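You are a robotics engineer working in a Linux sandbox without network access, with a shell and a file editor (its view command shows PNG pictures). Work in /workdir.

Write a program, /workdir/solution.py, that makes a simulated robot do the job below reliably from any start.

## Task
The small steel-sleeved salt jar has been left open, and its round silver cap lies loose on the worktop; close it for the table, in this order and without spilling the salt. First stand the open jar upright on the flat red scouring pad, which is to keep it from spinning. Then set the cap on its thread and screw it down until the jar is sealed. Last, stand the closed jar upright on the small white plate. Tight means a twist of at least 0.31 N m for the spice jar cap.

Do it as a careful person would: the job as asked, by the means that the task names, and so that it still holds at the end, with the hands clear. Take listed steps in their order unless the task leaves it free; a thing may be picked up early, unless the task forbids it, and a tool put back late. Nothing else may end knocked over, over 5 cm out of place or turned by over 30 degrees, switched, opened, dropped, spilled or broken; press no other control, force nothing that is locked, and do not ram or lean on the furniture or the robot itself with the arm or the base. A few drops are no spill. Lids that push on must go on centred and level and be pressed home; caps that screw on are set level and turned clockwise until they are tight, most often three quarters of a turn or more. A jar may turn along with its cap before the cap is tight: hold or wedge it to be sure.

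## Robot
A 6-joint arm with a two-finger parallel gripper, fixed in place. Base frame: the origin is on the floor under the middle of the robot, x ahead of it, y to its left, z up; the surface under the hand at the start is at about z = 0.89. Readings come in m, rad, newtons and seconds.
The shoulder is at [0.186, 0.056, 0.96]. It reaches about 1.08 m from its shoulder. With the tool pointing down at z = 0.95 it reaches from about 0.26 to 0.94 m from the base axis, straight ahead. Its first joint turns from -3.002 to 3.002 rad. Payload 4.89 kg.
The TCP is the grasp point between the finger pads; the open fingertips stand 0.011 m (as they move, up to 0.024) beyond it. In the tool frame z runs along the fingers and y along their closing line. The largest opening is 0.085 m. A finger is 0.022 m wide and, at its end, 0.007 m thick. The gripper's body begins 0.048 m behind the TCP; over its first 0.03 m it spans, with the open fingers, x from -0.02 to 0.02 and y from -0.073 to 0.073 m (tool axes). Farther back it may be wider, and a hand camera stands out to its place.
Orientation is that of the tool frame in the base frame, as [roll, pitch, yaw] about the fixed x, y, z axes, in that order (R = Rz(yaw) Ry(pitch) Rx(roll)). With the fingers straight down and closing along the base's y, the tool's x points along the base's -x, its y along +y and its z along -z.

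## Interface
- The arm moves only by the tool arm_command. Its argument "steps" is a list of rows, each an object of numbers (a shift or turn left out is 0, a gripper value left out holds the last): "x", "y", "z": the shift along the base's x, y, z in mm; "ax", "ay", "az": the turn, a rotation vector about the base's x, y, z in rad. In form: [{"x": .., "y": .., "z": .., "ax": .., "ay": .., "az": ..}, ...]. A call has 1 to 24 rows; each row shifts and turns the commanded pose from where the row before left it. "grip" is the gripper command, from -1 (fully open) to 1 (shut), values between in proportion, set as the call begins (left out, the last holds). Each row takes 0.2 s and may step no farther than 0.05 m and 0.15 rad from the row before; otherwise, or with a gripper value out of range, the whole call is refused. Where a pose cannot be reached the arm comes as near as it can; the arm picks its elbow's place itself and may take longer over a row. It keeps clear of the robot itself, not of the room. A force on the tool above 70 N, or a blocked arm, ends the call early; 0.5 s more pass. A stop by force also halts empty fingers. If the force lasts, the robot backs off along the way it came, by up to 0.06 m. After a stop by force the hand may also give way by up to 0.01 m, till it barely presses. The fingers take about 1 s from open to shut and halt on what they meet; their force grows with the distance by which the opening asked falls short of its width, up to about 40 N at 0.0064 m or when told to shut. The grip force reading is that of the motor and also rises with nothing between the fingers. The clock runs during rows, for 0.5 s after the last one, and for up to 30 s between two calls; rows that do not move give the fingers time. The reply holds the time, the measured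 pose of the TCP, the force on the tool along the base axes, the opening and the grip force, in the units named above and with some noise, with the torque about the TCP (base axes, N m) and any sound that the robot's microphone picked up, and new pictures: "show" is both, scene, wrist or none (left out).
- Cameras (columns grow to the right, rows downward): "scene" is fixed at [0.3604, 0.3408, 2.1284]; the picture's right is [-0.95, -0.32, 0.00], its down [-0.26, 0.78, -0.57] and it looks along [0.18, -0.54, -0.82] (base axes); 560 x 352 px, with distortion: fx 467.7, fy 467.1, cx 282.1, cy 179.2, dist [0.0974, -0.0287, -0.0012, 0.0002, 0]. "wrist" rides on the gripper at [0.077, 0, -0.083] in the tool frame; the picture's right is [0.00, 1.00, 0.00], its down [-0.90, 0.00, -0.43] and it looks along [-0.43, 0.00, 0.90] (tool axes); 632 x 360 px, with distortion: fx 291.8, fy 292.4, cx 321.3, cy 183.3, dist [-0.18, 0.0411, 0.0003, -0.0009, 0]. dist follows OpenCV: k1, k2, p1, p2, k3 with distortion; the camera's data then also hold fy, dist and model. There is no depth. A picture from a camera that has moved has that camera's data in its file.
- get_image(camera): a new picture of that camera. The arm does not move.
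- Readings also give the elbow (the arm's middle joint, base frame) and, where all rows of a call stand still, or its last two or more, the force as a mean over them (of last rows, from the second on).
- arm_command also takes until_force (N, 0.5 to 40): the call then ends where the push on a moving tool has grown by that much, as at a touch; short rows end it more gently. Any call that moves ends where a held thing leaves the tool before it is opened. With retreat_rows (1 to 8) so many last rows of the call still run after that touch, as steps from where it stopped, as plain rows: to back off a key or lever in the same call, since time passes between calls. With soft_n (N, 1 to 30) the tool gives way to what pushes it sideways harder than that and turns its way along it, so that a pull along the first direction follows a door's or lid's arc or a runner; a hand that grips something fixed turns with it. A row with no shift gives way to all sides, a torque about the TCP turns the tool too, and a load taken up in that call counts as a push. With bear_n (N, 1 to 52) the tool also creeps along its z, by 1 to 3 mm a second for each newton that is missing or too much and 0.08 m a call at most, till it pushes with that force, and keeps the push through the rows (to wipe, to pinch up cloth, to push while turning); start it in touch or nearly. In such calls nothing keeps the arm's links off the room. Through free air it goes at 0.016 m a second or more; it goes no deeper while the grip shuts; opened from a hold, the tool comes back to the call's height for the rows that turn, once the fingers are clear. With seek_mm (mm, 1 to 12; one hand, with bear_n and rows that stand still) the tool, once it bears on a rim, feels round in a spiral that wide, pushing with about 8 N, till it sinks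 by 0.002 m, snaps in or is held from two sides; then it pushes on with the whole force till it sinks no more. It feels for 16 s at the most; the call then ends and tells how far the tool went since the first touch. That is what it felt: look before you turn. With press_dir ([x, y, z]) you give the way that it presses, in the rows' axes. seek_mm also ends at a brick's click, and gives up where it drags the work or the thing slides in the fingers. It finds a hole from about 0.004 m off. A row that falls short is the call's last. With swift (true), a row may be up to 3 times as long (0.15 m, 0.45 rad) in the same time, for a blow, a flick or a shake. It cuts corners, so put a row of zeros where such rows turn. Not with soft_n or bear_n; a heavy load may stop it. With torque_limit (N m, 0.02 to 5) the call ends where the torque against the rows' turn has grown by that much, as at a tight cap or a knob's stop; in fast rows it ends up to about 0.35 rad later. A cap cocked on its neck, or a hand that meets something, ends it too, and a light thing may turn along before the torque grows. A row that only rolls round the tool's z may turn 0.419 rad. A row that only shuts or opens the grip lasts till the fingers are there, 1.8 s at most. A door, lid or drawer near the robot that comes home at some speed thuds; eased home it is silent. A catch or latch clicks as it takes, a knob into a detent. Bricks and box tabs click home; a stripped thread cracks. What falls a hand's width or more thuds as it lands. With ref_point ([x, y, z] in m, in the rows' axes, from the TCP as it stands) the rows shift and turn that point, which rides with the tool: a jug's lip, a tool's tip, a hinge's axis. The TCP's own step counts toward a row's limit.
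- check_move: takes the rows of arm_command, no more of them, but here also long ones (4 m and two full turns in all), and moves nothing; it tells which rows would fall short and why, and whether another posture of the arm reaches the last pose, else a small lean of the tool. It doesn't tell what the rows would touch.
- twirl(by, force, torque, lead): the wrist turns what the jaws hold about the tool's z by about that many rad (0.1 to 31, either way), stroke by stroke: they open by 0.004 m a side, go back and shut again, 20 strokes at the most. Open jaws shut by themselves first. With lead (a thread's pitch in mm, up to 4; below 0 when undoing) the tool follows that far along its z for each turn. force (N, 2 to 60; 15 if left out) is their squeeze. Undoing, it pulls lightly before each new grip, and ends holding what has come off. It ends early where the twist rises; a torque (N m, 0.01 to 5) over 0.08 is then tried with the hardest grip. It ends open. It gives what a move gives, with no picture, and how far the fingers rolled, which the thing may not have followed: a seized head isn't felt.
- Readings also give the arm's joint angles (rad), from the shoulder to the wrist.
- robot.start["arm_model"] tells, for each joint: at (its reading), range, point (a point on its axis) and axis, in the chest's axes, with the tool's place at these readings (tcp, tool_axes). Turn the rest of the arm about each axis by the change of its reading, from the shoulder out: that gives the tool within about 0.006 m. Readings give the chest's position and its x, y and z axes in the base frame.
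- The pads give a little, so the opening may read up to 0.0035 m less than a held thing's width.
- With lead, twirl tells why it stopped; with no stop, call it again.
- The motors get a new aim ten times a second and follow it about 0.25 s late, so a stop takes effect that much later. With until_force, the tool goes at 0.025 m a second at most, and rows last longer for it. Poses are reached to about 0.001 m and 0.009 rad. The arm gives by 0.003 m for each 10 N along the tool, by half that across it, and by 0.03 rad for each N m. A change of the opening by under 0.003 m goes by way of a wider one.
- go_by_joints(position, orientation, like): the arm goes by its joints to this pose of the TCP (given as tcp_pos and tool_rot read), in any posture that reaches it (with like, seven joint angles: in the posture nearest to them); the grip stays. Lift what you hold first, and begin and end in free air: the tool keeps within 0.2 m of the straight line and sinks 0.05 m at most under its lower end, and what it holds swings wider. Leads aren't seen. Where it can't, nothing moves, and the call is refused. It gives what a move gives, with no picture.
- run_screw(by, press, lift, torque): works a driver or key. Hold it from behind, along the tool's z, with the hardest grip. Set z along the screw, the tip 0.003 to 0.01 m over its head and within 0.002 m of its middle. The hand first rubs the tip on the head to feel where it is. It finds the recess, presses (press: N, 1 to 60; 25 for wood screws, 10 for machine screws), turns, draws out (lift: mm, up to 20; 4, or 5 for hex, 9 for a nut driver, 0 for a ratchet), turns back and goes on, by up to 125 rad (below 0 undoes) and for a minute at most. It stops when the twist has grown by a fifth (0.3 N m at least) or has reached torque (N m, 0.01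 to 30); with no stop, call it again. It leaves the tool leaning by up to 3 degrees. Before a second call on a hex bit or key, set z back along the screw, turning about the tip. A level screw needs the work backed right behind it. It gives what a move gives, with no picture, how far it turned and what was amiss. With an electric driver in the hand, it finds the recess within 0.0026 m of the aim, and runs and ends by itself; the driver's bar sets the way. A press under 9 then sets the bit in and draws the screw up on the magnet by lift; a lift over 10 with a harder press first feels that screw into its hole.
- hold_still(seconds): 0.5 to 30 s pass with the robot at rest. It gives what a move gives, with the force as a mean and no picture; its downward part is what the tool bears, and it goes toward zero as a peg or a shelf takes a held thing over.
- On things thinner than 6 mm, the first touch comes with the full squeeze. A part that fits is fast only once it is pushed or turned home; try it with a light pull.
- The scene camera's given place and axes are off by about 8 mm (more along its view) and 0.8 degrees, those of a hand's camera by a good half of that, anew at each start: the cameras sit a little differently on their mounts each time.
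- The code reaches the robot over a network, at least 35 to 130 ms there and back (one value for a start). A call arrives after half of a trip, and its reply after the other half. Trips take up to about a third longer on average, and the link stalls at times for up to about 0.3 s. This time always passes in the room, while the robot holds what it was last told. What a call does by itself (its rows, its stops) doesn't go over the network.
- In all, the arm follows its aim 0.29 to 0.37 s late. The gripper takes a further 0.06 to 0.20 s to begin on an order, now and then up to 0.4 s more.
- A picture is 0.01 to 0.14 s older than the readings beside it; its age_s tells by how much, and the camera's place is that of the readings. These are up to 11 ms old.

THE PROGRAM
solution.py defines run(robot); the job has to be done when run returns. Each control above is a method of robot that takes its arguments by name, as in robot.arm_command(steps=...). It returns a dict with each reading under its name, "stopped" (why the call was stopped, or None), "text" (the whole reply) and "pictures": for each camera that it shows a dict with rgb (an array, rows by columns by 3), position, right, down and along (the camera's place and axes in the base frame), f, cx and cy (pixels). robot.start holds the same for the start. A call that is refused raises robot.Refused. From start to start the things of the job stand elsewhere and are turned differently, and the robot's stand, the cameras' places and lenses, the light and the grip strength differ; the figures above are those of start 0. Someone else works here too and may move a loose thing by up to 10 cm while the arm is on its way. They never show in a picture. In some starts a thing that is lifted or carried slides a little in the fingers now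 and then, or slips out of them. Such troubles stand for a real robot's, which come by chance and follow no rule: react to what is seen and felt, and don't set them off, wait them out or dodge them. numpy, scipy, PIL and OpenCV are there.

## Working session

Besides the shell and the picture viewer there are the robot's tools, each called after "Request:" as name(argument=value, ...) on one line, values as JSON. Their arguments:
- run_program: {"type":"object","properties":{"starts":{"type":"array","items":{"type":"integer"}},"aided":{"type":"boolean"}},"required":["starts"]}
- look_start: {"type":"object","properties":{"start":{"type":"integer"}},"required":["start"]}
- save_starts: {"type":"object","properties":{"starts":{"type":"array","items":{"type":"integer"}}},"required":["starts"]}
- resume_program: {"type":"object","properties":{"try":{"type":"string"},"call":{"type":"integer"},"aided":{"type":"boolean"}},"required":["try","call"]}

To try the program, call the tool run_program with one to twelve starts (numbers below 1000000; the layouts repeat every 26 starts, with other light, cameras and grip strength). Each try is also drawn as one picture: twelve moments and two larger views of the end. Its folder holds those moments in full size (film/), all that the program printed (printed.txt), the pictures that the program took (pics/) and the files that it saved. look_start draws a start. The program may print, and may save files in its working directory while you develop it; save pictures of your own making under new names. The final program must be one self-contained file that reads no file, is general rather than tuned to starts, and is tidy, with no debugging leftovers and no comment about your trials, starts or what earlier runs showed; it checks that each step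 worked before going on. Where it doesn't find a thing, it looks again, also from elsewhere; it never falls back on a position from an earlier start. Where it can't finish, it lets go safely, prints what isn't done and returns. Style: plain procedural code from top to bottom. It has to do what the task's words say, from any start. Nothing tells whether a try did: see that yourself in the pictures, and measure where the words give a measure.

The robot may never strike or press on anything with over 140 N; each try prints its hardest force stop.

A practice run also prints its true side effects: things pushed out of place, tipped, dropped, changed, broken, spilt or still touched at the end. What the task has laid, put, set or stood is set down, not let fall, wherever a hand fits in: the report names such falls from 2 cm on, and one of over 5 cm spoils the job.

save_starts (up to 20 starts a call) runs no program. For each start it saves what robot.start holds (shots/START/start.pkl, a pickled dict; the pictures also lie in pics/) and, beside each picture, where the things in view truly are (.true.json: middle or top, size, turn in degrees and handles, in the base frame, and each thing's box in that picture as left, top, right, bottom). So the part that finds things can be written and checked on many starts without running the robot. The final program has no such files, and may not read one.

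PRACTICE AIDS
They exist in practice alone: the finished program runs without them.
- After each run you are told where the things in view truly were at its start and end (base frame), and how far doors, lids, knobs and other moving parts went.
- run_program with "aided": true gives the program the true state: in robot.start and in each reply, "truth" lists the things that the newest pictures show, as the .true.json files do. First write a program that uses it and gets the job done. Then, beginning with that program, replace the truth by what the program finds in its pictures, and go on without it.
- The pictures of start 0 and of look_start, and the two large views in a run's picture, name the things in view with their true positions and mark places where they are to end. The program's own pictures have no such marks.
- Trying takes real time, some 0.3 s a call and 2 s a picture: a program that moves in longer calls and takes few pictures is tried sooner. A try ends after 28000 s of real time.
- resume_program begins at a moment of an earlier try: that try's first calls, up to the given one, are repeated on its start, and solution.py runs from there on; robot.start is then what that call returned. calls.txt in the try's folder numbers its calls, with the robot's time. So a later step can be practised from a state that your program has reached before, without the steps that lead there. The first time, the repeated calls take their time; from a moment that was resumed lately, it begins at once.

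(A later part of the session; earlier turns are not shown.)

Request:
run_program(starts=[700,701,702,703,704,705,706,707,708,709,710,711])

```text
start 700: the program ran to its end; ended at 204 s after 128 calls; force stops 0; side effects: none; picture: runs/056_start700/film.png
truly, at the start (base frame, m): rock salt jar middle [0.876, -0.108, 0.938], turned 155.0 degrees; scouring pad middle [0.382, -0.406, 0.895], turned 55.0 degrees; side plate middle [0.609, -0.536, 0.9], turned 158.0 degrees; mug middle [0.63, 0.02, 0.937], turned 110.0 degrees; ladle middle [0.793, -0.164, 1.326], turned -38.0 degrees; cereal bowl middle [0.64, 0.22, 0.921], turned -90.0 degrees; spice jar cap middle [0.54, -0.18, 0.897], turned -90.0 degrees; serving spoon middle [0.796, -0.201, 1.323], turned -38.0 degrees; tumbler middle [0.75, 0.13, 0.936], turned -90.0 degrees; narrow turner middle [0.794, -0.249, 1.327], turned -38.0 degrees
truly, at the end (base frame, m): rock salt jar middle [0.608, -0.534, 0.944], turned 114.0 degrees; scouring pad middle [0.382, -0.407, 0.895], turned 55.0 degrees; side plate middle [0.609, -0.536, 0.9], turned 158.0 degrees; spice jar cap middle [0.608, -0.534, 1.0], turned 58.0 degrees; wooden spatula middle [0.795, -0.345, 1.285], turned -38.0 degrees; wide turner middle [0.796, -0.294, 1.32], turned -38.0 degrees; palm scrubber middle [0.786, -0.382, 1.36], turned -150.0 degrees; narrow turner middle [0.794, -0.249, 1.327], turned -38.0 degrees; palm scrubber middle [0.804, -0.413, 1.352], turned -150.0 degrees; cotton glove middle [0.785, -0.484, 1.342], its own corners [[0.731, -0.434, 1.339], [0.747, -0.465, 1.267], [0.822, -0.526, 1.265], [0.811, -0.497, 1.436]], 22% lying open
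truly, parts that move: pepper mill head turns from 0 (shut) to 360 (open) degrees: 0 at the start, 0 to 0 on the way, 0 at the end; cutlery drawer slides from 0 (shut) to 420 (open) mm: 0 at the start, 0 to 0 on the way, 0 at the end; strip light switch turns from -5 (shut) to 5 (open) degrees: 5 at the start, 5 to 5 on the way, 5 at the end; sesame mill head turns from 0 (shut) to 360 (open) degrees: -0 at the start, -0 to -0 on the way, -0 at the end
The jar is closed and stands on the plate.

start 701: the program ran to its end; ended at 196 s after 128 calls; force stops 0; side effects: none; picture: runs/056_start701/film.png
truly, at the start (base frame, m): rock salt jar middle [0.941, -0.08, 0.938], turned 14.0 degrees; scouring pad middle [0.542, -0.318, 0.895], turned -31.0 degrees; side plate middle [0.613, -0.582, 0.9], turned -34.0 degrees; mug middle [0.63, 0.07, 0.937], turned 110.0 degrees; cereal bowl middle [0.64, 0.27, 0.921], turned -90.0 degrees; spice jar cap middle [0.54, -0.13, 0.897], turned -90.0 degrees; tumbler middle [0.75, 0.18, 0.936], turned -90.0 degrees; kitchen scale tare button middle [0.604, 0.405, 0.909], slid to -0.0 (shut 0.0, open 0.002); ladle middle [0.793, -0.114, 1.326], turned -38.0 degrees; sesame pinch pot middle [0.81, 0.06, 0.913], turned -90.0 degrees; cutlery drawer middle [0.551, 0.227, 0.75], slid to 0.0 (shut 0.0, open 0.42)
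truly, at the end (base frame, m): rock salt jar middle [0.616, -0.585, 0.944], turned -28.0 degrees; scouring pad middle [0.542, -0.319, 0.895], turned -32.0 degrees; side plate middle [0.613, -0.582, 0.9], turned -34.0 degrees; spice jar cap middle [0.616, -0.585, 1.0], turned -166.0 degrees; wooden spatula middle [0.795, -0.295, 1.285], turned -38.0 degrees; rubber glove middle [0.79, -0.549, 1.285], its own corners [[0.722, -0.511, 1.217], [0.725, -0.53, 1.226], [0.849, -0.584, 1.149], [0.825, -0.557, 1.449]], 15% lying open; rubber glove middle [0.812, -0.536, 1.285], its own corners [[0.746, -0.494, 1.217], [0.777, -0.529, 1.448], [0.876, -0.561, 1.149], [0.855, -0.543, 1.234]], 16% lying open; cotton glove middle [0.785, -0.434, 1.342], its own corners [[0.731, -0.384, 1.339], [0.747, -0.415, 1.267], [0.822, -0.476, 1.265], [0.811, -0.447, 1.436]], 22% lying open; palm scrubber middle [0.786, -0.332, 1.36], turned -150.0 degrees; palm scrubber middle [0.804, -0.363, 1.352], turned -150.0 degrees; wide turner middle [0.796, -0.244, 1.32], turned -38.0 degrees
truly, parts that move: kitchen scale tare button slides from 0 (shut) to 2 (open) mm: -0 at the start, -0 to -0 on the way, -0 at the end; cutlery drawer slides from 0 (shut) to 420 (open) mm: 0 at the start, 0 to 0 on the way, 0 at the end; sesame mill head turns from 0 (shut) to 360 (open) degrees: -0 at the start, -0 to -0 on the way, -0 at the end; pepper mill head turns from 0 (shut) to 360 (open) degrees: 0 at the start, 0 to 0 on the way, 0 at the end; strip light switch turns from -5 (shut) to 5 (open) degrees: 5 at the start, 5 to 5 on the way, 5 at the end; small tongs arm turns from 0 (shut) to 3 (open) degrees: -0 at the start, -0 to -0 on the way, -0 at the end
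The jar is closed and stands on the plate.

start 702: the program ran to its end; ended at 222 s after 147 calls; force stops 0; side effects: none; picture: runs/056_start702/film.png
truly, at the start (base frame, m): rock salt jar middle [0.947, -0.09, 0.938], turned 13.0 degrees; scouring pad middle [0.709, -0.354, 0.895], turned 23.0 degrees; side plate middle [0.442, -0.584, 0.9], turned 27.0 degrees; mug middle [0.68, 0.07, 0.937], turned 110.0 degrees; ladle middle [0.843, -0.114, 1.326], turned -38.0 degrees; spice jar cap middle [0.59, -0.13, 0.897], turned -90.0 degrees; serving spoon middle [0.846, -0.151, 1.323], turned -38.0 degrees; narrow turner middle [0.844, -0.199, 1.327], turned -38.0 degrees
truly, at the end (base frame, m): rock salt jar middle [0.442, -0.584, 0.944], turned -10.0 degrees; scouring pad middle [0.71, -0.355, 0.895], turned 23.0 degrees; side plate middle [0.442, -0.584, 0.9], turned 27.0 degrees; spice jar cap middle [0.442, -0.584, 1.0], turned -7.0 degrees
truly, parts that move: sesame mill head turns from 0 (shut) to 360 (open) degrees: -0 at the start, -0 to -0 on the way, -0 at the end; pepper mill head turns from 0 (shut) to 360 (open) degrees: 0 at the start, 0 to 0 on the way, 0 at the end
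The jar is closed and stands on the plate.

start 703: the program ran to its end; ended at 189 s after 127 calls; force stops 0; side effects: none; picture: runs/056_start703/film.png
truly, at the start (base frame, m): rock salt jar middle [0.907, -0.091, 0.938], turned 92.0 degrees; scouring pad middle [0.598, -0.296, 0.895], turned 175.0 degrees; side plate middle [0.414, -0.532, 0.9], turned -15.0 degrees; mug middle [0.63, 0.07, 0.937], turned 110.0 degrees; cereal bowl middle [0.64, 0.27, 0.921], turned -90.0 degrees; tumbler middle [0.75, 0.18, 0.936], turned -90.0 degrees; spice jar cap middle [0.54, -0.13, 0.897], turned -90.0 degrees; ladle middle [0.793, -0.114, 1.326], turned -38.0 degrees; sesame pinch pot middle [0.81, 0.06, 0.913], turned -90.0 degrees; kitchen scale tare button middle [0.604, 0.405, 0.909], slid to -0.0 (shut 0.0, open 0.002); serving spoon middle [0.796, -0.151, 1.323], turned -38.0 degrees; measuring jug middle [0.9, 0.2, 0.962], turned 90.0 degrees; narrow turner middle [0.794, -0.199, 1.327], turned -38.0 degrees
truly, at the end (base frame, m): rock salt jar middle [0.414, -0.532, 0.944], turned 49.0 degrees; scouring pad middle [0.599, -0.297, 0.895], turned 174.0 degrees; side plate middle [0.414, -0.532, 0.9], turned -15.0 degrees; spice jar cap middle [0.414, -0.532, 1.0], turned 145.0 degrees
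truly, parts that move: kitchen scale tare button slides from 0 (shut) to 2 (open) mm: -0 at the start, -0 to -0 on the way, -0 at the end; pepper mill head turns from 0 (shut) to 360 (open) degrees: 0 at the start, 0 to 0 on the way, 0 at the end; sesame mill head turns from 0 (shut) to 360 (open) degrees: -0 at the start, -0 to -0 on the way, -0 at the end
The jar is closed and stands on the plate.

start 704: the program ran to its end; ended at 222 s after 137 calls; force stops 0; side effects: none; picture: runs/056_start704/film.png
truly, at the start (base frame, m): rock salt jar middle [0.948, -0.014, 0.938], turned 104.0 degrees; scouring pad middle [0.461, -0.149, 0.895], turned -67.0 degrees; side plate middle [0.673, -0.383, 0.9], turned -122.0 degrees; mug middle [0.68, 0.12, 0.937], turned 110.0 degrees; spice jar cap middle [0.59, -0.08, 0.897], turned -90.0 degrees; cereal bowl middle [0.69, 0.32, 0.921], turned -90.0 degrees
truly, at the end (base frame, m): rock salt jar middle [0.672, -0.383, 0.944], turned 69.0 degrees; scouring pad middle [0.463, -0.151, 0.895], turned -67.0 degrees; side plate middle [0.673, -0.383, 0.9], turned -122.0 degrees; spice jar cap middle [0.672, -0.383, 1.0], turned -54.0 degrees; wooden spatula middle [0.845, -0.245, 1.285], turned -38.0 degrees; wide turner middle [0.846, -0.194, 1.32], turned -38.0 degrees; mug middle [0.68, 0.12, 0.937], turned 110.0 degrees; palm scrubber middle [0.836, -0.282, 1.36], turned -150.0 degrees
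truly, parts that move: pepper mill head turns from 0 (shut) to 360 (open) degrees: 0 at the start, 0 to 0 on the way, 0 at the end; sesame mill head turns from 0 (shut) to 360 (open) degrees: -0 at the start, -0 to -0 on the way, -0 at the end
The jar is closed and stands on the plate.

start 705: the program ran to its end; ended at 246 s after 154 calls; force stops 0; side effects: none; picture: runs/056_start705/film.png
truly, at the start (base frame, m): rock salt jar middle [0.936, -0.07, 0.938], turned -100.0 degrees; scouring pad middle [0.441, -0.284, 0.895], turned 91.0 degrees; side plate middle [0.767, -0.571, 0.9], turned -150.0 degrees; mug middle [0.68, 0.07, 0.937], turned 110.0 degrees; spice jar cap middle [0.59, -0.13, 0.897], turned -90.0 degrees; ladle middle [0.843, -0.114, 1.326], turned -38.0 degrees; cereal bowl middle [0.69, 0.27, 0.921], turned -90.0 degrees; serving spoon middle [0.846, -0.151, 1.323], turned -38.0 degrees; tumbler middle [0.8, 0.18, 0.936], turned -90.0 degrees; narrow turner middle [0.844, -0.199, 1.327], turned -38.0 degrees
truly, at the end (base frame, m): rock salt jar middle [0.768, -0.57, 0.944], turned -137.0 degrees; scouring pad middle [0.443, -0.286, 0.895], turned 91.0 degrees; side plate middle [0.767, -0.571, 0.9], turned -150.0 degrees; spice jar cap middle [0.768, -0.57, 1.0], turned 72.0 degrees; rubber glove middle [0.84, -0.55, 1.285], its own corners [[0.772, -0.511, 1.217], [0.775, -0.53, 1.226], [0.899, -0.584, 1.149], [0.875, -0.558, 1.449]], 15% lying open; wooden spatula middle [0.845, -0.295, 1.285], turned -38.0 degrees; rubber glove middle [0.862, -0.537, 1.285], its own corners [[0.796, -0.494, 1.217], [0.827, -0.529, 1.448], [0.926, -0.562, 1.149], [0.905, -0.544, 1.234]], 16% lying open; cotton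 glove middle [0.835, -0.434, 1.342], its own corners [[0.781, -0.384, 1.339], [0.797, -0.415, 1.267], [0.872, -0.476, 1.265], [0.861, -0.447, 1.436]], 22% lying open; palm scrubber middle [0.854, -0.363, 1.352], turned -150.0 degrees; palm scrubber middle [0.836, -0.332, 1.36], turned -150.0 degrees; wide turner middle [0.846, -0.244, 1.32], turned -38.0 degrees; cotton glove middle [0.867, -0.43, 1.342], its own corners [[0.83, -0.388, 1.265], [0.841, -0.417, 1.436], [0.921, -0.48, 1.339], [0.905, -0.449, 1.267]], 23% lying open; slotted wooden block middle [0.98, -0.475, 0.985], turned -90.0 degrees; sesame mill head middle [0.99, -0.307, 1.053], turned to -0.0 degrees (shut 0.0, open 360.0); narrow turner middle [0.844, -0.199, 1.327], turned -38.0 degrees; sesame mill middle [0.99, -0.307, 0.959], turned -90.0 degrees
truly, parts that move: pepper mill head turns from 0 (shut) to 360 (open) degrees: 0 at the start, 0 to 0 on the way, 0 at the end; cutlery drawer slides from 0 (shut) to 420 (open) mm: 0 at the start, 0 to 0 on the way, 0 at the end; sesame mill head turns from 0 (shut) to 360 (open) degrees: -0 at the start, -0 to -0 on the way, -0 at the end; small tongs arm turns from 0 (shut) to 3 (open) degrees: -0 at the start, -0 to -0 on the way, -0 at the end
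The jar is closed and stands on the plate.

start 706: the program ran to its end; ended at 185 s after 127 calls; force stops 0; side effects: none; picture: runs/056_start706/film.png
truly, at the start (base frame, m): rock salt jar middle [0.908, -0.046, 0.938], turned -65.0 degrees; scouring pad middle [0.75, -0.185, 0.895], turned 165.0 degrees; side plate middle [0.429, -0.462, 0.9], turned 128.0 degrees; ladle middle [0.793, -0.064, 1.326], turned -38.0 degrees; serving spoon middle [0.796, -0.101, 1.323], turned -38.0 degrees; narrow turner middle [0.794, -0.149, 1.327], turned -38.0 degrees; wide turner middle [0.796, -0.194, 1.32], turned -38.0 degrees; spice jar cap middle [0.54, -0.08, 0.897], turned -90.0 degrees; wooden spatula middle [0.795, -0.245, 1.285], turned -38.0 degrees; palm scrubber middle [0.786, -0.282, 1.36], turned -150.0 degrees; mug middle [0.63, 0.12, 0.937], turned 110.0 degrees; palm scrubber middle [0.804, -0.313, 1.352], turned -150.0 degrees
truly, at the end (base frame, m): rock salt jar middle [0.43, -0.462, 0.944], turned -128.0 degrees; scouring pad middle [0.752, -0.187, 0.895], turned 165.0 degrees; side plate middle [0.429, -0.462, 0.9], turned 128.0 degrees; spice jar cap middle [0.43, -0.462, 1.0], turned -43.0 degrees
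truly, parts that move: pepper mill head turns from 0 (shut) to 360 (open) degrees: 0 at the start, 0 to 0 on the way, 0 at the end; sesame mill head turns from 0 (shut) to 360 (open) degrees: -0 at the start, -0 to -0 on the way, -0 at the end; cutlery drawer slides from 0 (shut) to 420 (open) mm: 0 at the start, 0 to 0 on the way, 0 at the end
The jar is closed and stands on the plate.

start 707: the program ran to its end; ended at 299 s after 191 calls; force stops 0; side effects: none; picture: runs/056_start707/film.png
truly, at the start (base frame, m): rock salt jar middle [0.885, -0.143, 0.938], turned -58.0 degrees; scouring pad middle [0.421, -0.315, 0.895], turned 70.0 degrees; side plate middle [0.597, -0.613, 0.9], turned -107.0 degrees; spice jar cap middle [0.54, -0.18, 0.897], turned -90.0 degrees; serving spoon middle [0.796, -0.201, 1.323], turned -38.0 degrees; narrow turner middle [0.794, -0.249, 1.327], turned -38.0 degrees; ladle middle [0.793, -0.164, 1.326], turned -38.0 degrees; wide turner middle [0.796, -0.294, 1.32], turned -38.0 degrees; wooden spatula middle [0.795, -0.345, 1.285], turned -38.0 degrees; palm scrubber middle [0.786, -0.382, 1.36], turned -150.0 degrees; mug middle [0.63, 0.02, 0.937], turned 110.0 degrees; palm scrubber middle [0.804, -0.413, 1.352], turned -150.0 degrees; cotton glove middle [0.785, -0.484, 1.342], its own corners [[0.731, -0.434, 1.339], [0.747, -0.465, 1.267], [0.822, -0.526, 1.265], [0.811, -0.497, 1.436]], 22% lying open; cotton glove middle [0.817, -0.48, 1.342], its own corners [[0.78, -0.438, 1.265], [0.791, -0.467, 1.436], [0.871, -0.53, 1.339], [0.855, -0.499, 1.267]], 23% lying open; pepper mill head middle [0.94, -0.288, 1.053], turned to 0.0 degrees (shut 0.0, open 360.0)
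truly, at the end (base frame, m): rock salt jar middle [0.596, -0.611, 0.944], turned -84.0 degrees; scouring pad middle [0.399, -0.321, 0.895], turned 76.0 degrees; side plate middle [0.597, -0.613, 0.9], turned -107.0 degrees; spice jar cap middle [0.596, -0.611, 1.0], turned -86.0 degrees; wooden spatula middle [0.795, -0.345, 1.285], turned -38.0 degrees; rubber glove middle [0.79, -0.599, 1.285], its own corners [[0.722, -0.561, 1.217], [0.725, -0.58, 1.226], [0.849, -0.634, 1.149], [0.825, -0.607, 1.449]], 15% lying open; cotton glove middle [0.785, -0.484, 1.342], its own corners [[0.731, -0.434, 1.339], [0.747, -0.465, 1.267], [0.822, -0.526, 1.265], [0.811, -0.497, 1.436]], 22% lying open; palm scrubber middle [0.786, -0.382, 1.36], turned -150.0 degrees; wide turner middle [0.796, -0.294, 1.32], turned -38.0 degrees; rubber glove middle [0.812, -0.586, 1.285], its own corners [[0.746, -0.544, 1.217], [0.777, -0.579, 1.448], [0.876, -0.611, 1.149], [0.855, -0.593, 1.234]], 16% lying open; palm scrubber middle [0.804, -0.413, 1.352], turned -150.0 degrees
truly, parts that move: pepper mill head turns from 0 (shut) to 360 (open) degrees: 0 at the start, 0 to 0 on the way, 0 at the end; cutlery drawer slides from 0 (shut) to 420 (open) mm: 0 at the start, 0 to 0 on the way, 0 at the end; sesame mill head turns from 0 (shut) to 360 (open) degrees: -0 at the start, -0 to -0 on the way, -0 at the end; kitchen scale tare button slides from 0 (shut) to 2 (open) mm: -0 at the start, -0 to -0 on the way, -0 at the end; small tongs arm turns from 0 (shut) to 3 (open) degrees: -0 at the start, -0 to -0 on the way, -0 at the end
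The jar is closed and stands on the plate.

start 708: the program ran to its end; ended at 216 s after 135 calls; force stops 0; side effects: none; picture: runs/056_start708/film.png
truly, at the start (base frame, m): rock salt jar middle [0.936, -0.148, 0.938], turned -80.0 degrees; scouring pad middle [0.456, -0.321, 0.895], turned -8.0 degrees; side plate middle [0.515, -0.575, 0.9], turned 107.0 degrees
truly, at the end (base frame, m): rock salt jar middle [0.515, -0.575, 0.944], turned -126.0 degrees; scouring pad middle [0.455, -0.323, 0.895], turned -8.0 degrees; side plate middle [0.515, -0.575, 0.9], turned 107.0 degrees; spice jar cap middle [0.515, -0.575, 1.0], turned 38.0 degrees
truly, parts that move: kitchen scale tare button slides from 0 (shut) to 2 (open) mm: -0 at the start, -0 to -0 on the way, -0 at the end; pepper mill head turns from 0 (shut) to 360 (open) degrees: 0 at the start, 0 to 0 on the way, 0 at the end; sesame mill head turns from 0 (shut) to 360 (open) degrees: -0 at the start, -0 to -0 on the way, -0 at the end
The jar is closed and stands on the plate.

start 709: the program ran to its end; ended at 252 s after 167 calls; force stops 0; side effects: none; picture: runs/056_start709/film.png
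truly, at the start (base frame, m): rock salt jar middle [0.69, -0.674, 0.938], turned 101.0 degrees; scouring pad middle [0.309, -0.556, 0.895], turned 73.0 degrees; side plate middle [0.176, -0.876, 0.9], turned -21.0 degrees; cotton glove middle [0.319, -0.791, 1.342], its own corners [[0.316, -0.718, 1.339], [0.306, -0.751, 1.267], [0.316, -0.847, 1.265], [0.329, -0.819, 1.436]], 22% lying open; rubber glove middle [0.241, -0.877, 1.285], its own corners [[0.22, -0.801, 1.217], [0.209, -0.817, 1.226], [0.258, -0.942, 1.149], [0.26, -0.907, 1.449]], 15% lying open
truly, at the end (base frame, m): rock salt jar middle [0.177, -0.881, 0.944], turned 59.0 degrees; scouring pad middle [0.31, -0.56, 0.895], turned 73.0 degrees; side plate middle [0.176, -0.876, 0.9], turned -21.0 degrees; spice jar cap middle [0.177, -0.881, 1.0], turned 93.0 degrees; rubber glove middle [0.241, -0.877, 1.285], its own corners [[0.22, -0.801, 1.217], [0.209, -0.817, 1.226], [0.258, -0.942, 1.149], [0.26, -0.907, 1.449]], 15% lying open; rubber glove middle [0.266, -0.883, 1.285], its own corners [[0.25, -0.806, 1.217], [0.246, -0.853, 1.448], [0.293, -0.945, 1.149], [0.291, -0.918, 1.234]], 16% lying open; wooden spatula middle [0.424, -0.7, 1.285], turned -83.0 degrees; cotton glove middle [0.319, -0.791, 1.342], its own corners [[0.316, -0.718, 1.339], [0.306, -0.751, 1.267], [0.316, -0.847, 1.265], [0.329, -0.819, 1.436]], 22% lying open; palm scrubber middle [0.383, -0.754, 1.352], turned 165.0 degrees; slotted wooden block middle [0.393, -0.923, 0.985], turned -135.0 degrees; palm scrubber middle [0.392, -0.72, 1.36], turned 165.0 degrees; cotton glove middle [0.344, -0.811, 1.342], its own corners [[0.348, -0.755, 1.265], [0.335, -0.783, 1.436], [0.347, -0.885, 1.339], [0.358, -0.851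, 1.267]], 23% lying open; wide turner middle [0.461, -0.665, 1.32], turned -83.0 degrees; sesame mill head middle [0.519, -0.811, 1.053], turned to -0.0 degrees (shut 0.0, open 360.0); sesame mill middle [0.519, -0.811, 0.959], turned -135.0 degrees; narrow turner middle [0.492, -0.632, 1.327], turned -83.0 degrees
truly, parts that move: pepper mill head turns from 0 (shut) to 360 (open) degrees: 0 at the start, 0 to 0 on the way, 0 at the end; sesame mill head turns from 0 (shut) to 360 (open) degrees: -0 at the start, -0 to -0 on the way, -0 at the end; small tongs arm turns from 0 (shut) to 3 (open) degrees: -0 at the start, -0 to -0 on the way, -0 at the end
The jar is closed and stands on the plate.

start 710: the program ran to its end; ended at 191 s after 126 calls; force stops 0; side effects: none; picture: runs/056_start710/film.png
truly, at the start (base frame, m): rock salt jar middle [0.948, -0.064, 0.938], turned -92.0 degrees; scouring pad middle [0.648, -0.337, 0.895], turned -23.0 degrees; side plate middle [0.746, -0.551, 0.9], turned -59.0 degrees; ladle middle [0.793, -0.064, 1.326], turned -38.0 degrees; serving spoon middle [0.796, -0.101, 1.323], turned -38.0 degrees; narrow turner middle [0.794, -0.149, 1.327], turned -38.0 degrees; wide turner middle [0.796, -0.194, 1.32], turned -38.0 degrees; spice jar cap middle [0.54, -0.08, 0.897], turned -90.0 degrees; mug middle [0.63, 0.12, 0.937], turned 110.0 degrees; wooden spatula middle [0.795, -0.245, 1.285], turned -38.0 degrees; palm scrubber middle [0.786, -0.282, 1.36], turned -150.0 degrees
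truly, at the end (base frame, m): rock salt jar middle [0.744, -0.552, 0.944], turned -112.0 degrees; scouring pad middle [0.649, -0.34, 0.895], turned -23.0 degrees; side plate middle [0.746, -0.551, 0.9], turned -59.0 degrees; spice jar cap middle [0.744, -0.552, 1.0], turned 0.0 degrees; rubber glove middle [0.79, -0.499, 1.285], its own corners [[0.722, -0.461, 1.217], [0.725, -0.48, 1.226], [0.849, -0.534, 1.149], [0.825, -0.507, 1.449]], 15% lying open; rubber glove middle [0.812, -0.486, 1.285], its own corners [[0.746, -0.444, 1.217], [0.777, -0.479, 1.448], [0.876, -0.511, 1.149], [0.855, -0.493, 1.234]], 16% lying open; wooden spatula middle [0.795, -0.245, 1.285], turned -38.0 degrees; cotton glove middle [0.785, -0.384, 1.342], its own corners [[0.731, -0.334, 1.339], [0.747, -0.365, 1.267], [0.822, -0.426, 1.265], [0.811, -0.397, 1.436]], 22% lying open; palm scrubber middle [0.804, -0.313, 1.352], turned -150.0 degrees; slotted wooden block middle [0.93, -0.425, 0.985], turned -90.0 degrees; palm scrubber middle [0.786, -0.282, 1.36], turned -150.0 degrees; cotton glove middle [0.817, -0.38, 1.342], its own corners [[0.78, -0.338, 1.265], [0.791, -0.367, 1.436], [0.871, -0.43, 1.339], [0.855, -0.399, 1.267]], 23% lying open; wide turner middle [0.796, -0.194, 1.32], turned -38.0 degrees; sesame mill head middle [0.94, -0.256, 1.053], turned to -0.0 degrees (shut 0.0, open 360.0); sesame mill middle [0.94, -0.256, 0.959], turned -90.0 degrees; small tongs middle [0.938, -0.629, 1.021], turned -90.0 degrees
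truly, parts that move: sesame mill head turns from 0 (shut) to 360 (open) degrees: -0 at the start, -0 to -0 on the way, -0 at the end; pepper mill head turns from 0 (shut) to 360 (open) degrees: 0 at the start, 0 to 0 on the way, 0 at the end; small tongs arm turns from 0 (shut) to 3 (open) degrees: -0 at the start, -0 to -0 on the way, -0 at the end; long tongs arm turns from 0 (shut) to 4 (open) degrees: -0 at the start, -0 to -0 on the way, -0 at the end
The jar is closed and stands on the plate.

start 711: the program ran to its end; ended at 229 s after 135 calls; force stops 0; side effects: none; picture: runs/056_start711/film.png
truly, at the start (base frame, m): rock salt jar middle [1.019, -0.105, 0.938], turned 143.0 degrees; scouring pad middle [0.423, -0.173, 0.895], turned 47.0 degrees; side plate middle [0.69, -0.538, 0.9], turned -139.0 degrees; cereal bowl middle [0.69, 0.27, 0.921], turned -90.0 degrees; mug middle [0.68, 0.07, 0.937], turned 110.0 degrees
truly, at the end (base frame, m): rock salt jar middle [0.689, -0.538, 0.944], turned 129.0 degrees; scouring pad middle [0.424, -0.175, 0.895], turned 46.0 degrees; side plate middle [0.69, -0.538, 0.9], turned -139.0 degrees; spice jar cap middle [0.689, -0.538, 1.0], turned -33.0 degrees; wooden spatula middle [0.845, -0.295, 1.285], turned -38.0 degrees; rubber glove middle [0.84, -0.55, 1.285], its own corners [[0.772, -0.511, 1.217], [0.775, -0.53, 1.226], [0.899, -0.584, 1.149], [0.875, -0.558, 1.449]], 15% lying open; cotton glove middle [0.835, -0.434, 1.342], its own corners [[0.781, -0.384, 1.339], [0.797, -0.415, 1.267], [0.872, -0.476, 1.265], [0.861, -0.447, 1.436]], 22% lying open; palm scrubber middle [0.836, -0.332, 1.36], turned -150.0 degrees; wide turner middle [0.846, -0.244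, 1.32], turned -38.0 degrees; rubber glove middle [0.862, -0.537, 1.285], its own corners [[0.796, -0.494, 1.217], [0.827, -0.529, 1.448], [0.926, -0.562, 1.149], [0.905, -0.544, 1.234]], 16% lying open; palm scrubber middle [0.854, -0.363, 1.352], turned -150.0 degrees; cotton glove middle [0.867, -0.43, 1.342], its own corners [[0.83, -0.388, 1.265], [0.841, -0.417, 1.436], [0.921, -0.48, 1.339], [0.905, -0.449, 1.267]], 23% lying open; narrow turner middle [0.844, -0.199, 1.327], turned -38.0 degrees
truly, parts that move: pepper mill head turns from 0 (shut) to 360 (open) degrees: 0 at the start, 0 to 0 on the way, 0 at the end; sesame mill head turns from 0 (shut) to 360 (open) degrees: -0 at the start, -0 to -0 on the way, -0 at the end; strip light switch turns from -5 (shut) to 5 (open) degrees: 5 at the start, 5 to 5 on the way, 5 at the end; small tongs arm turns from 0 (shut) to 3 (open) degrees: -0 at the start, -0 to -0 on the way, -0 at the end
The jar is closed and stands on the plate.
```

```bash
cd /workdir && cat dev/sum.py | head -60; python3 dev/sum.py 056; ls runs/056_start707; wc runs/056_start707/calls.txt; head -c 1500 runs/056_start707/calls.txt
```

```text
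import sys,re,glob,numpy as np
def w(a): return (a+180)%360-180
for d in sorted(glob.glob(f'/workdir/runs/{sys.argv[1]}_start*'),key=lambda s:int(s.split('start')[-1])):
    L=open(d+'/log.txt').read().split('\n'); T={}; ev=[]; ang=None; prev=None; pics=0; fits={}; last=0; tl={}
    for l in L:
        p=l.split()
        if not p: continue
        if p[0]=='T':
            v=[float(x) for x in p[2:7]]
            if p[1] in T and p[1] in('pad','plate','pcorn') and np.hypot(v[0]-T[p[1]][0],v[1]-T[p[1]][1])>0.006: ev.append(f'{p[1]} moved {1000*np.hypot(v[0]-T[p[1]][0],v[1]-T[p[1]][1]):.0f}mm@pic{pics+1}')
            if abs(v[4]-tl.get(p[1],0))>3: tl[p[1]]=v[4]; ev.append(f'{p[1]}-tilt{v[4]:.0f}@{pics+1}')
            T[p[1]]=v
        elif p[0]=='pic':
            pics=int(p[1]); tag=p[2]
            if 'cap' in T and 'jar' in T:
                rel=T['cap'][3]-T['jar'][3]
                if tag=='bring_cap': prev=rel; ang=0
                elif prev is not None:
                    dd=(prev-rel+20)%360-20; ang+=dd; prev=rel
        elif p[0] in('find','find_held'):
            k=(p[0][4:]+p[1]); f=float(p[-1]); none=p[2]=='None'
            fits.setdefault(k,[]).append(('x' if none else '')+f'{100*f:.0f}')
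            if p[0]=='find_held' and p[1]=='JAR' and abs(float(p[4])+0.065-last)>0.004: last=float(p[4])+0.065; ev.append(f'slid{-1000*last:.0f}@{pics}')
        elif p[0][0].isdigit():
            t=p[0]
            if p[1]=='take_jar.g' or p[1]=='take_cap.g':
                if float(l.split(' g ')[1].split()[0])>10: ev.append('G'+p[1][5]); last=0
            s=l.split('q7')[1].split(None,1)
            if len(s)>1:
                s=s[1]
                if 'changed by as much' in s and 'heard' not in s:
                    if p[1]=='carry.m': ev.append(f'touch@{pics}')
                    continue
                if 'torque grew' in s: ev.append('TQ'+re.search(r'row (\d+)',s).group(1)+(' heard' if 'heard' in s else '')); continue
                ev.append(f'[{t} {p[1]} {s[:60]}]')
    print(d.split('/')[-1],f't={t} pics={pics} ang={ang}',' '.join(ev))
    if len(sys.argv)>2: print('    ',' | '.join(k+' '+','.join(v) for k,v in fits.items()))
    pr=open(d+'/printed.txt').read().strip()
    if pr!='The jar is closed and stands on the plate.': print('    >>',pr[-600:])
calls.txt
film
film.png
pics
printed.txt
solution.py
 191  764 4268 runs/056_start707/calls.txt
1 2.1 s arm_command
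2 2.2 s get_image
3 2.7 s get_image
4 5.6 s arm_command
5 5.7 s get_image
6 6.0 s get_image
7 9.4 s arm_command
8 9.4 s get_image
9 12.6 s arm_command
10 12.7 s get_image
11 16.2 s arm_command
12 16.3 s get_image
13 17.1 s get_image
14 21.4 s arm_command
15 21.4 s get_image
16 23.3 s arm_command
17 23.4 s get_image
18 26.3 s arm_command
19 26.4 s get_image
20 28.5 s arm_command
21 28.6 s get_image
22 30.0 s arm_command
23 31.8 s arm_command
24 31.8 s get_image
25 33.6 s arm_command
26 33.7 s get_image
27 35.8 s arm_command
28 35.9 s get_image
29 38.4 s arm_command
30 40.3 s arm_command
31 42.8 s arm_command
32 42.9 s get_image
33 46.1 s arm_command
34 46.2 s get_image
35 50.1 s arm_command
36 50.1 s get_image
37 54.0 s arm_command
38 54.1 s get_image
39 58.2 s arm_command
40 58.3 s get_image
41 63.6 s arm_command
42 63.7 s get_image
43 67.8 s arm_command
44 67.9 s get_image
45 69.4 s arm_command
46 69.5 s get_image
47 73.3 s arm_command
48 73.4 s get_image
49 74.9 s arm_command
50 76.9 s arm_command
51 78.2 s arm_command
52 79.5 s arm_command
53 80.8 s arm_command
54 83.9 s arm_command
55 84.0 s get_image
56 87.3 s arm_command
57 87.4 s get_image
58 91.4 s arm_command
59 91.5 s get_image
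60 92.6 s arm_command
61 96.9 s arm_command
62 97.0 s get_image
63 98.8 s arm_command
64 98.8 s get_image
65 101.8 s arm_command
66 103.9 s arm_command
67 105.0 s arm_command
68 106.1 s arm_command
69 108.0 s arm_command
70 113.5 s arm_command
71 116.2 s arm_command
72 116Traceback (most recent call last):
  File "/workdir/dev/sum.py", line 4, in <module>
    L=open(d+'/log.txt').read().split('\n'); T={}; ev=[]; ang=None; prev=None; pics=0; fits={}; last=0; tl={}
      ~~~~^^^^^^^^^^^^^^
FileNotFoundError: [Errno 2] No such file or directory: '/workdir/runs/056_start700/log.txt'
```

View /workdir/runs/056_start707/film.png

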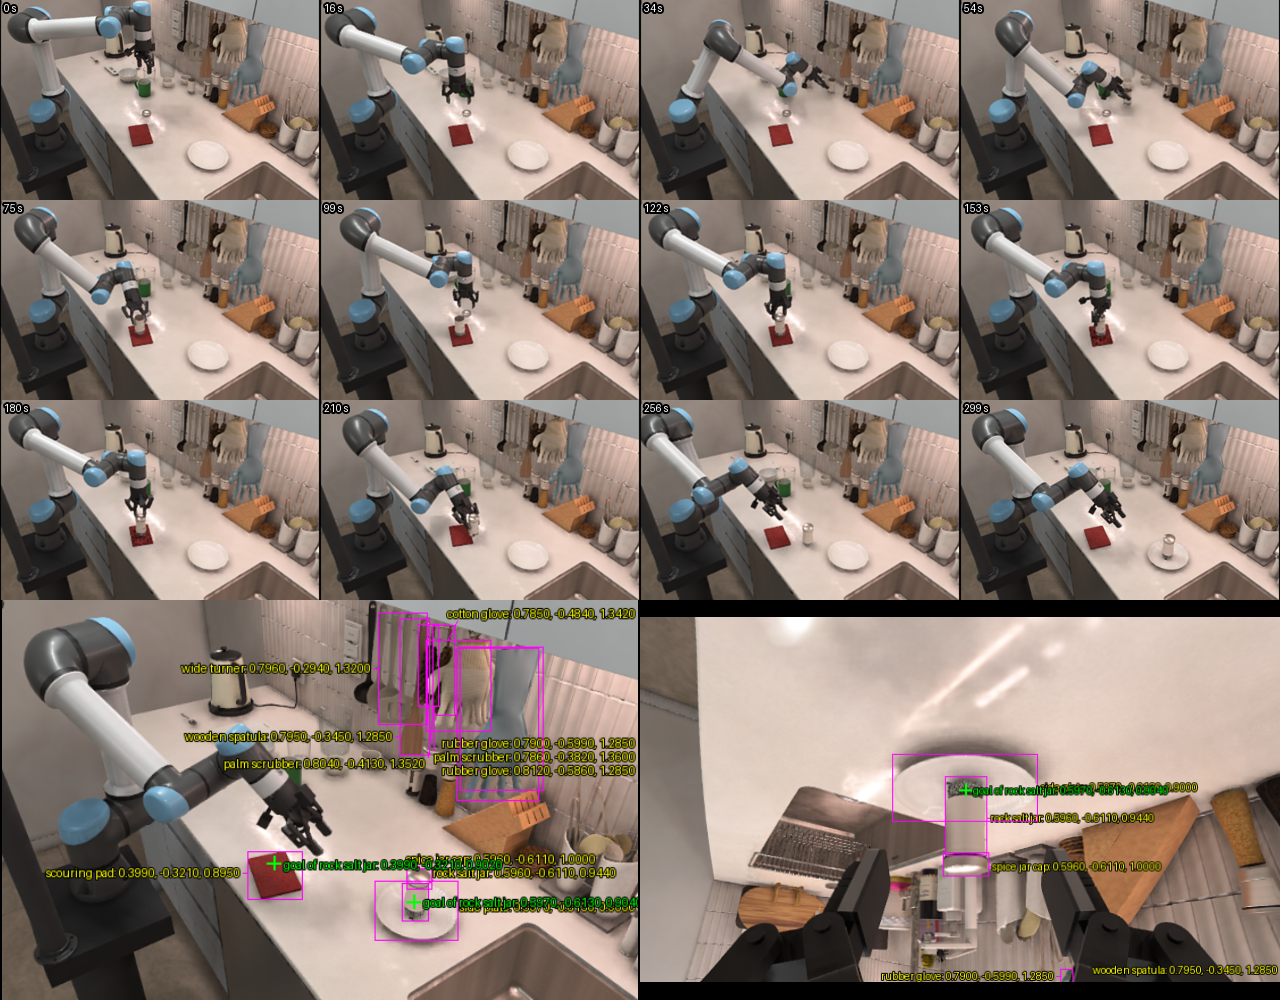

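```bash
cd /workdir && sed -n 100,191p runs/056_start707/calls.txt | tr '\n' ';'; ls runs/056_start707/pics | grep png | tr '\n' ' '; ls runs/056_start707/pics | head -4; cat runs/056_start707/pics/$(ls runs/056_start707/pics | grep json | tail -1)
```

```text
100 178.8 s arm_command;101 179.8 s arm_command;102 181.5 s arm_command;103 182.5 s arm_command;104 184.5 s arm_command;105 186.0 s arm_command;106 186.1 s get_image;107 191.2 s arm_command;108 191.2 s get_image;109 193.9 s arm_command;110 193.9 s get_image;111 195.4 s arm_command;112 196.7 s arm_command;113 196.8 s get_image;114 198.5 s arm_command;115 198.6 s get_image;116 200.6 s arm_command;117 200.7 s get_image;118 203.4 s arm_command;119 205.1 s arm_command;120 205.2 s get_image;121 209.8 s arm_command;122 209.8 s get_image;123 211.7 s arm_command;124 213.3 s arm_command;125 213.3 s get_image;126 215.3 s arm_command;127 215.4 s get_image;128 220.6 s arm_command;129 220.6 s get_image;130 222.6 s arm_command;131 223.7 s arm_command;132 225.4 s arm_command;133 226.7 s arm_command;134 228.0 s arm_command;135 229.3 s arm_command;136 229.4 s get_image;137 229.6 s get_image;138 231.1 s arm_command;139 231.1 s get_image;140 234.6 s arm_command;141 234.7 s get_image;142 237.8 s arm_command;143 237.9 s get_image;144 242.6 s arm_command;145 242.7 s get_image;146 246.3 s arm_command;147 246.4 s get_image;148 249.7 s arm_command;149 249.8 s get_image;150 251.9 s arm_command;151 251.9 s get_image;152 254.6 s arm_command;153 254.7 s get_image;154 256.1 s arm_command;155 256.1 s get_image;156 257.4 s arm_command;157 258.7 s arm_command;158 258.8 s get_image;159 260.5 s arm_command;160 260.5 s get_image;161 262.6 s arm_command;162 262.7 s get_image;163 265.2 s arm_command;164 267.3 s arm_command;165 267.3 s get_image;166 271.0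 s arm_command;167 271.1 s get_image;168 272.5 s arm_command;169 272.5 s get_image;170 274.9 s arm_command;171 274.9 s get_image;172 276.4 s arm_command;173 276.5 s get_image;174 279.7 s arm_command;175 279.7 s get_image;176 281.4 s arm_command;177 281.5 s get_image;178 283.2 s arm_command;179 283.2 s get_image;180 286.2 s arm_command;181 286.3 s get_image;182 288.5 s arm_command;183 290.5 s arm_command;184 291.8 s arm_command;185 293.1 s arm_command;186 294.4 s arm_command;187 296.5 s arm_command;188 296.6 s get_image;189 298.2 s arm_command;190 298.3 s get_image;191 299.3 s arm_command;000_scene.png 000_wrist.png 002_wrist.png 003_scene.png 005_wrist.png 006_wrist.png 009_wrist.png 011_wrist.png 014_wrist.png 015_scene.png 017_wrist.png 020_wrist.png 022_wrist.png 025_wrist.png 028_wrist.png 031_wrist.png 033_wrist.png 038_wrist.png 041_wrist.png 043_wrist.png 046_wrist.png 048_wrist.png 051_wrist.png 053_wrist.png 056_wrist.png 058_wrist.png 067_wrist.png 070_wrist.png 072_wrist.png 076_wrist.png 079_wrist.png 089_wrist.png 102_wrist.png 118_wrist.png 131_scene.png 133_wrist.png 135_wrist.png 139_wrist.png 141_wrist.png 143_wrist.png 146_wrist.png 149_wrist.png 152_wrist.png 154_wrist.png 156_wrist.png 164_wrist.png 165_scene.png 167_wrist.png 169_wrist.png 171_wrist.png 174_wrist.png 176_wrist.png 178_wrist.png 180_wrist.png 182_wrist.png 185_wrist.png 188_wrist.png 190_wrist.png 192_wrist.png 195_wrist.png 198_wrist.png 200_wrist.png 202_wrist.png 204_wrist.png 206_wrist.png 208_wrist.png 210_wrist.png 213_wrist.png 220_wrist.png 222_wrist.png 000_scene.json
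000_scene.png
000_wrist.json
000_wrist.png
{"position": [0.3781, -0.3621, 1.0741], "right": [0.7511, 0.6602, -0.0012], "down": [0.2778, -0.3143, 0.9078], "along": [0.5988, -0.6821, -0.4195], "f": 291.8, "cx": 321.3, "cy": 183.3, "fy": 292.4, "dist": [-0.18, 0.0411, 0.0003, -0.0009, 0], "model": "radial", "age_s": 0.028}
```

```bash
cd /workdir && python3 - <<'E'
import cv2,numpy as np
names="135 139 141 143 146 149 152 154 156 164 167 169 171 174 176 178 180 182 185 188".split()
ims=[]
for n in names:
    im=cv2.imread(f'runs/056_start707/pics/{n}_wrist.png'); im=cv2.resize(im,(395,225),interpolation=cv2.INTER_AREA)[::-1,::-1].copy()
    cv2.putText(im,n,(4,16),0,0.6,(0,255,255),2); ims.append(im)
cv2.imwrite('/tmp/m707.png',np.vstack([np.hstack(ims[i:i+4]) for i in range(0,20,4)]))
E
```

```text
(no output)
```

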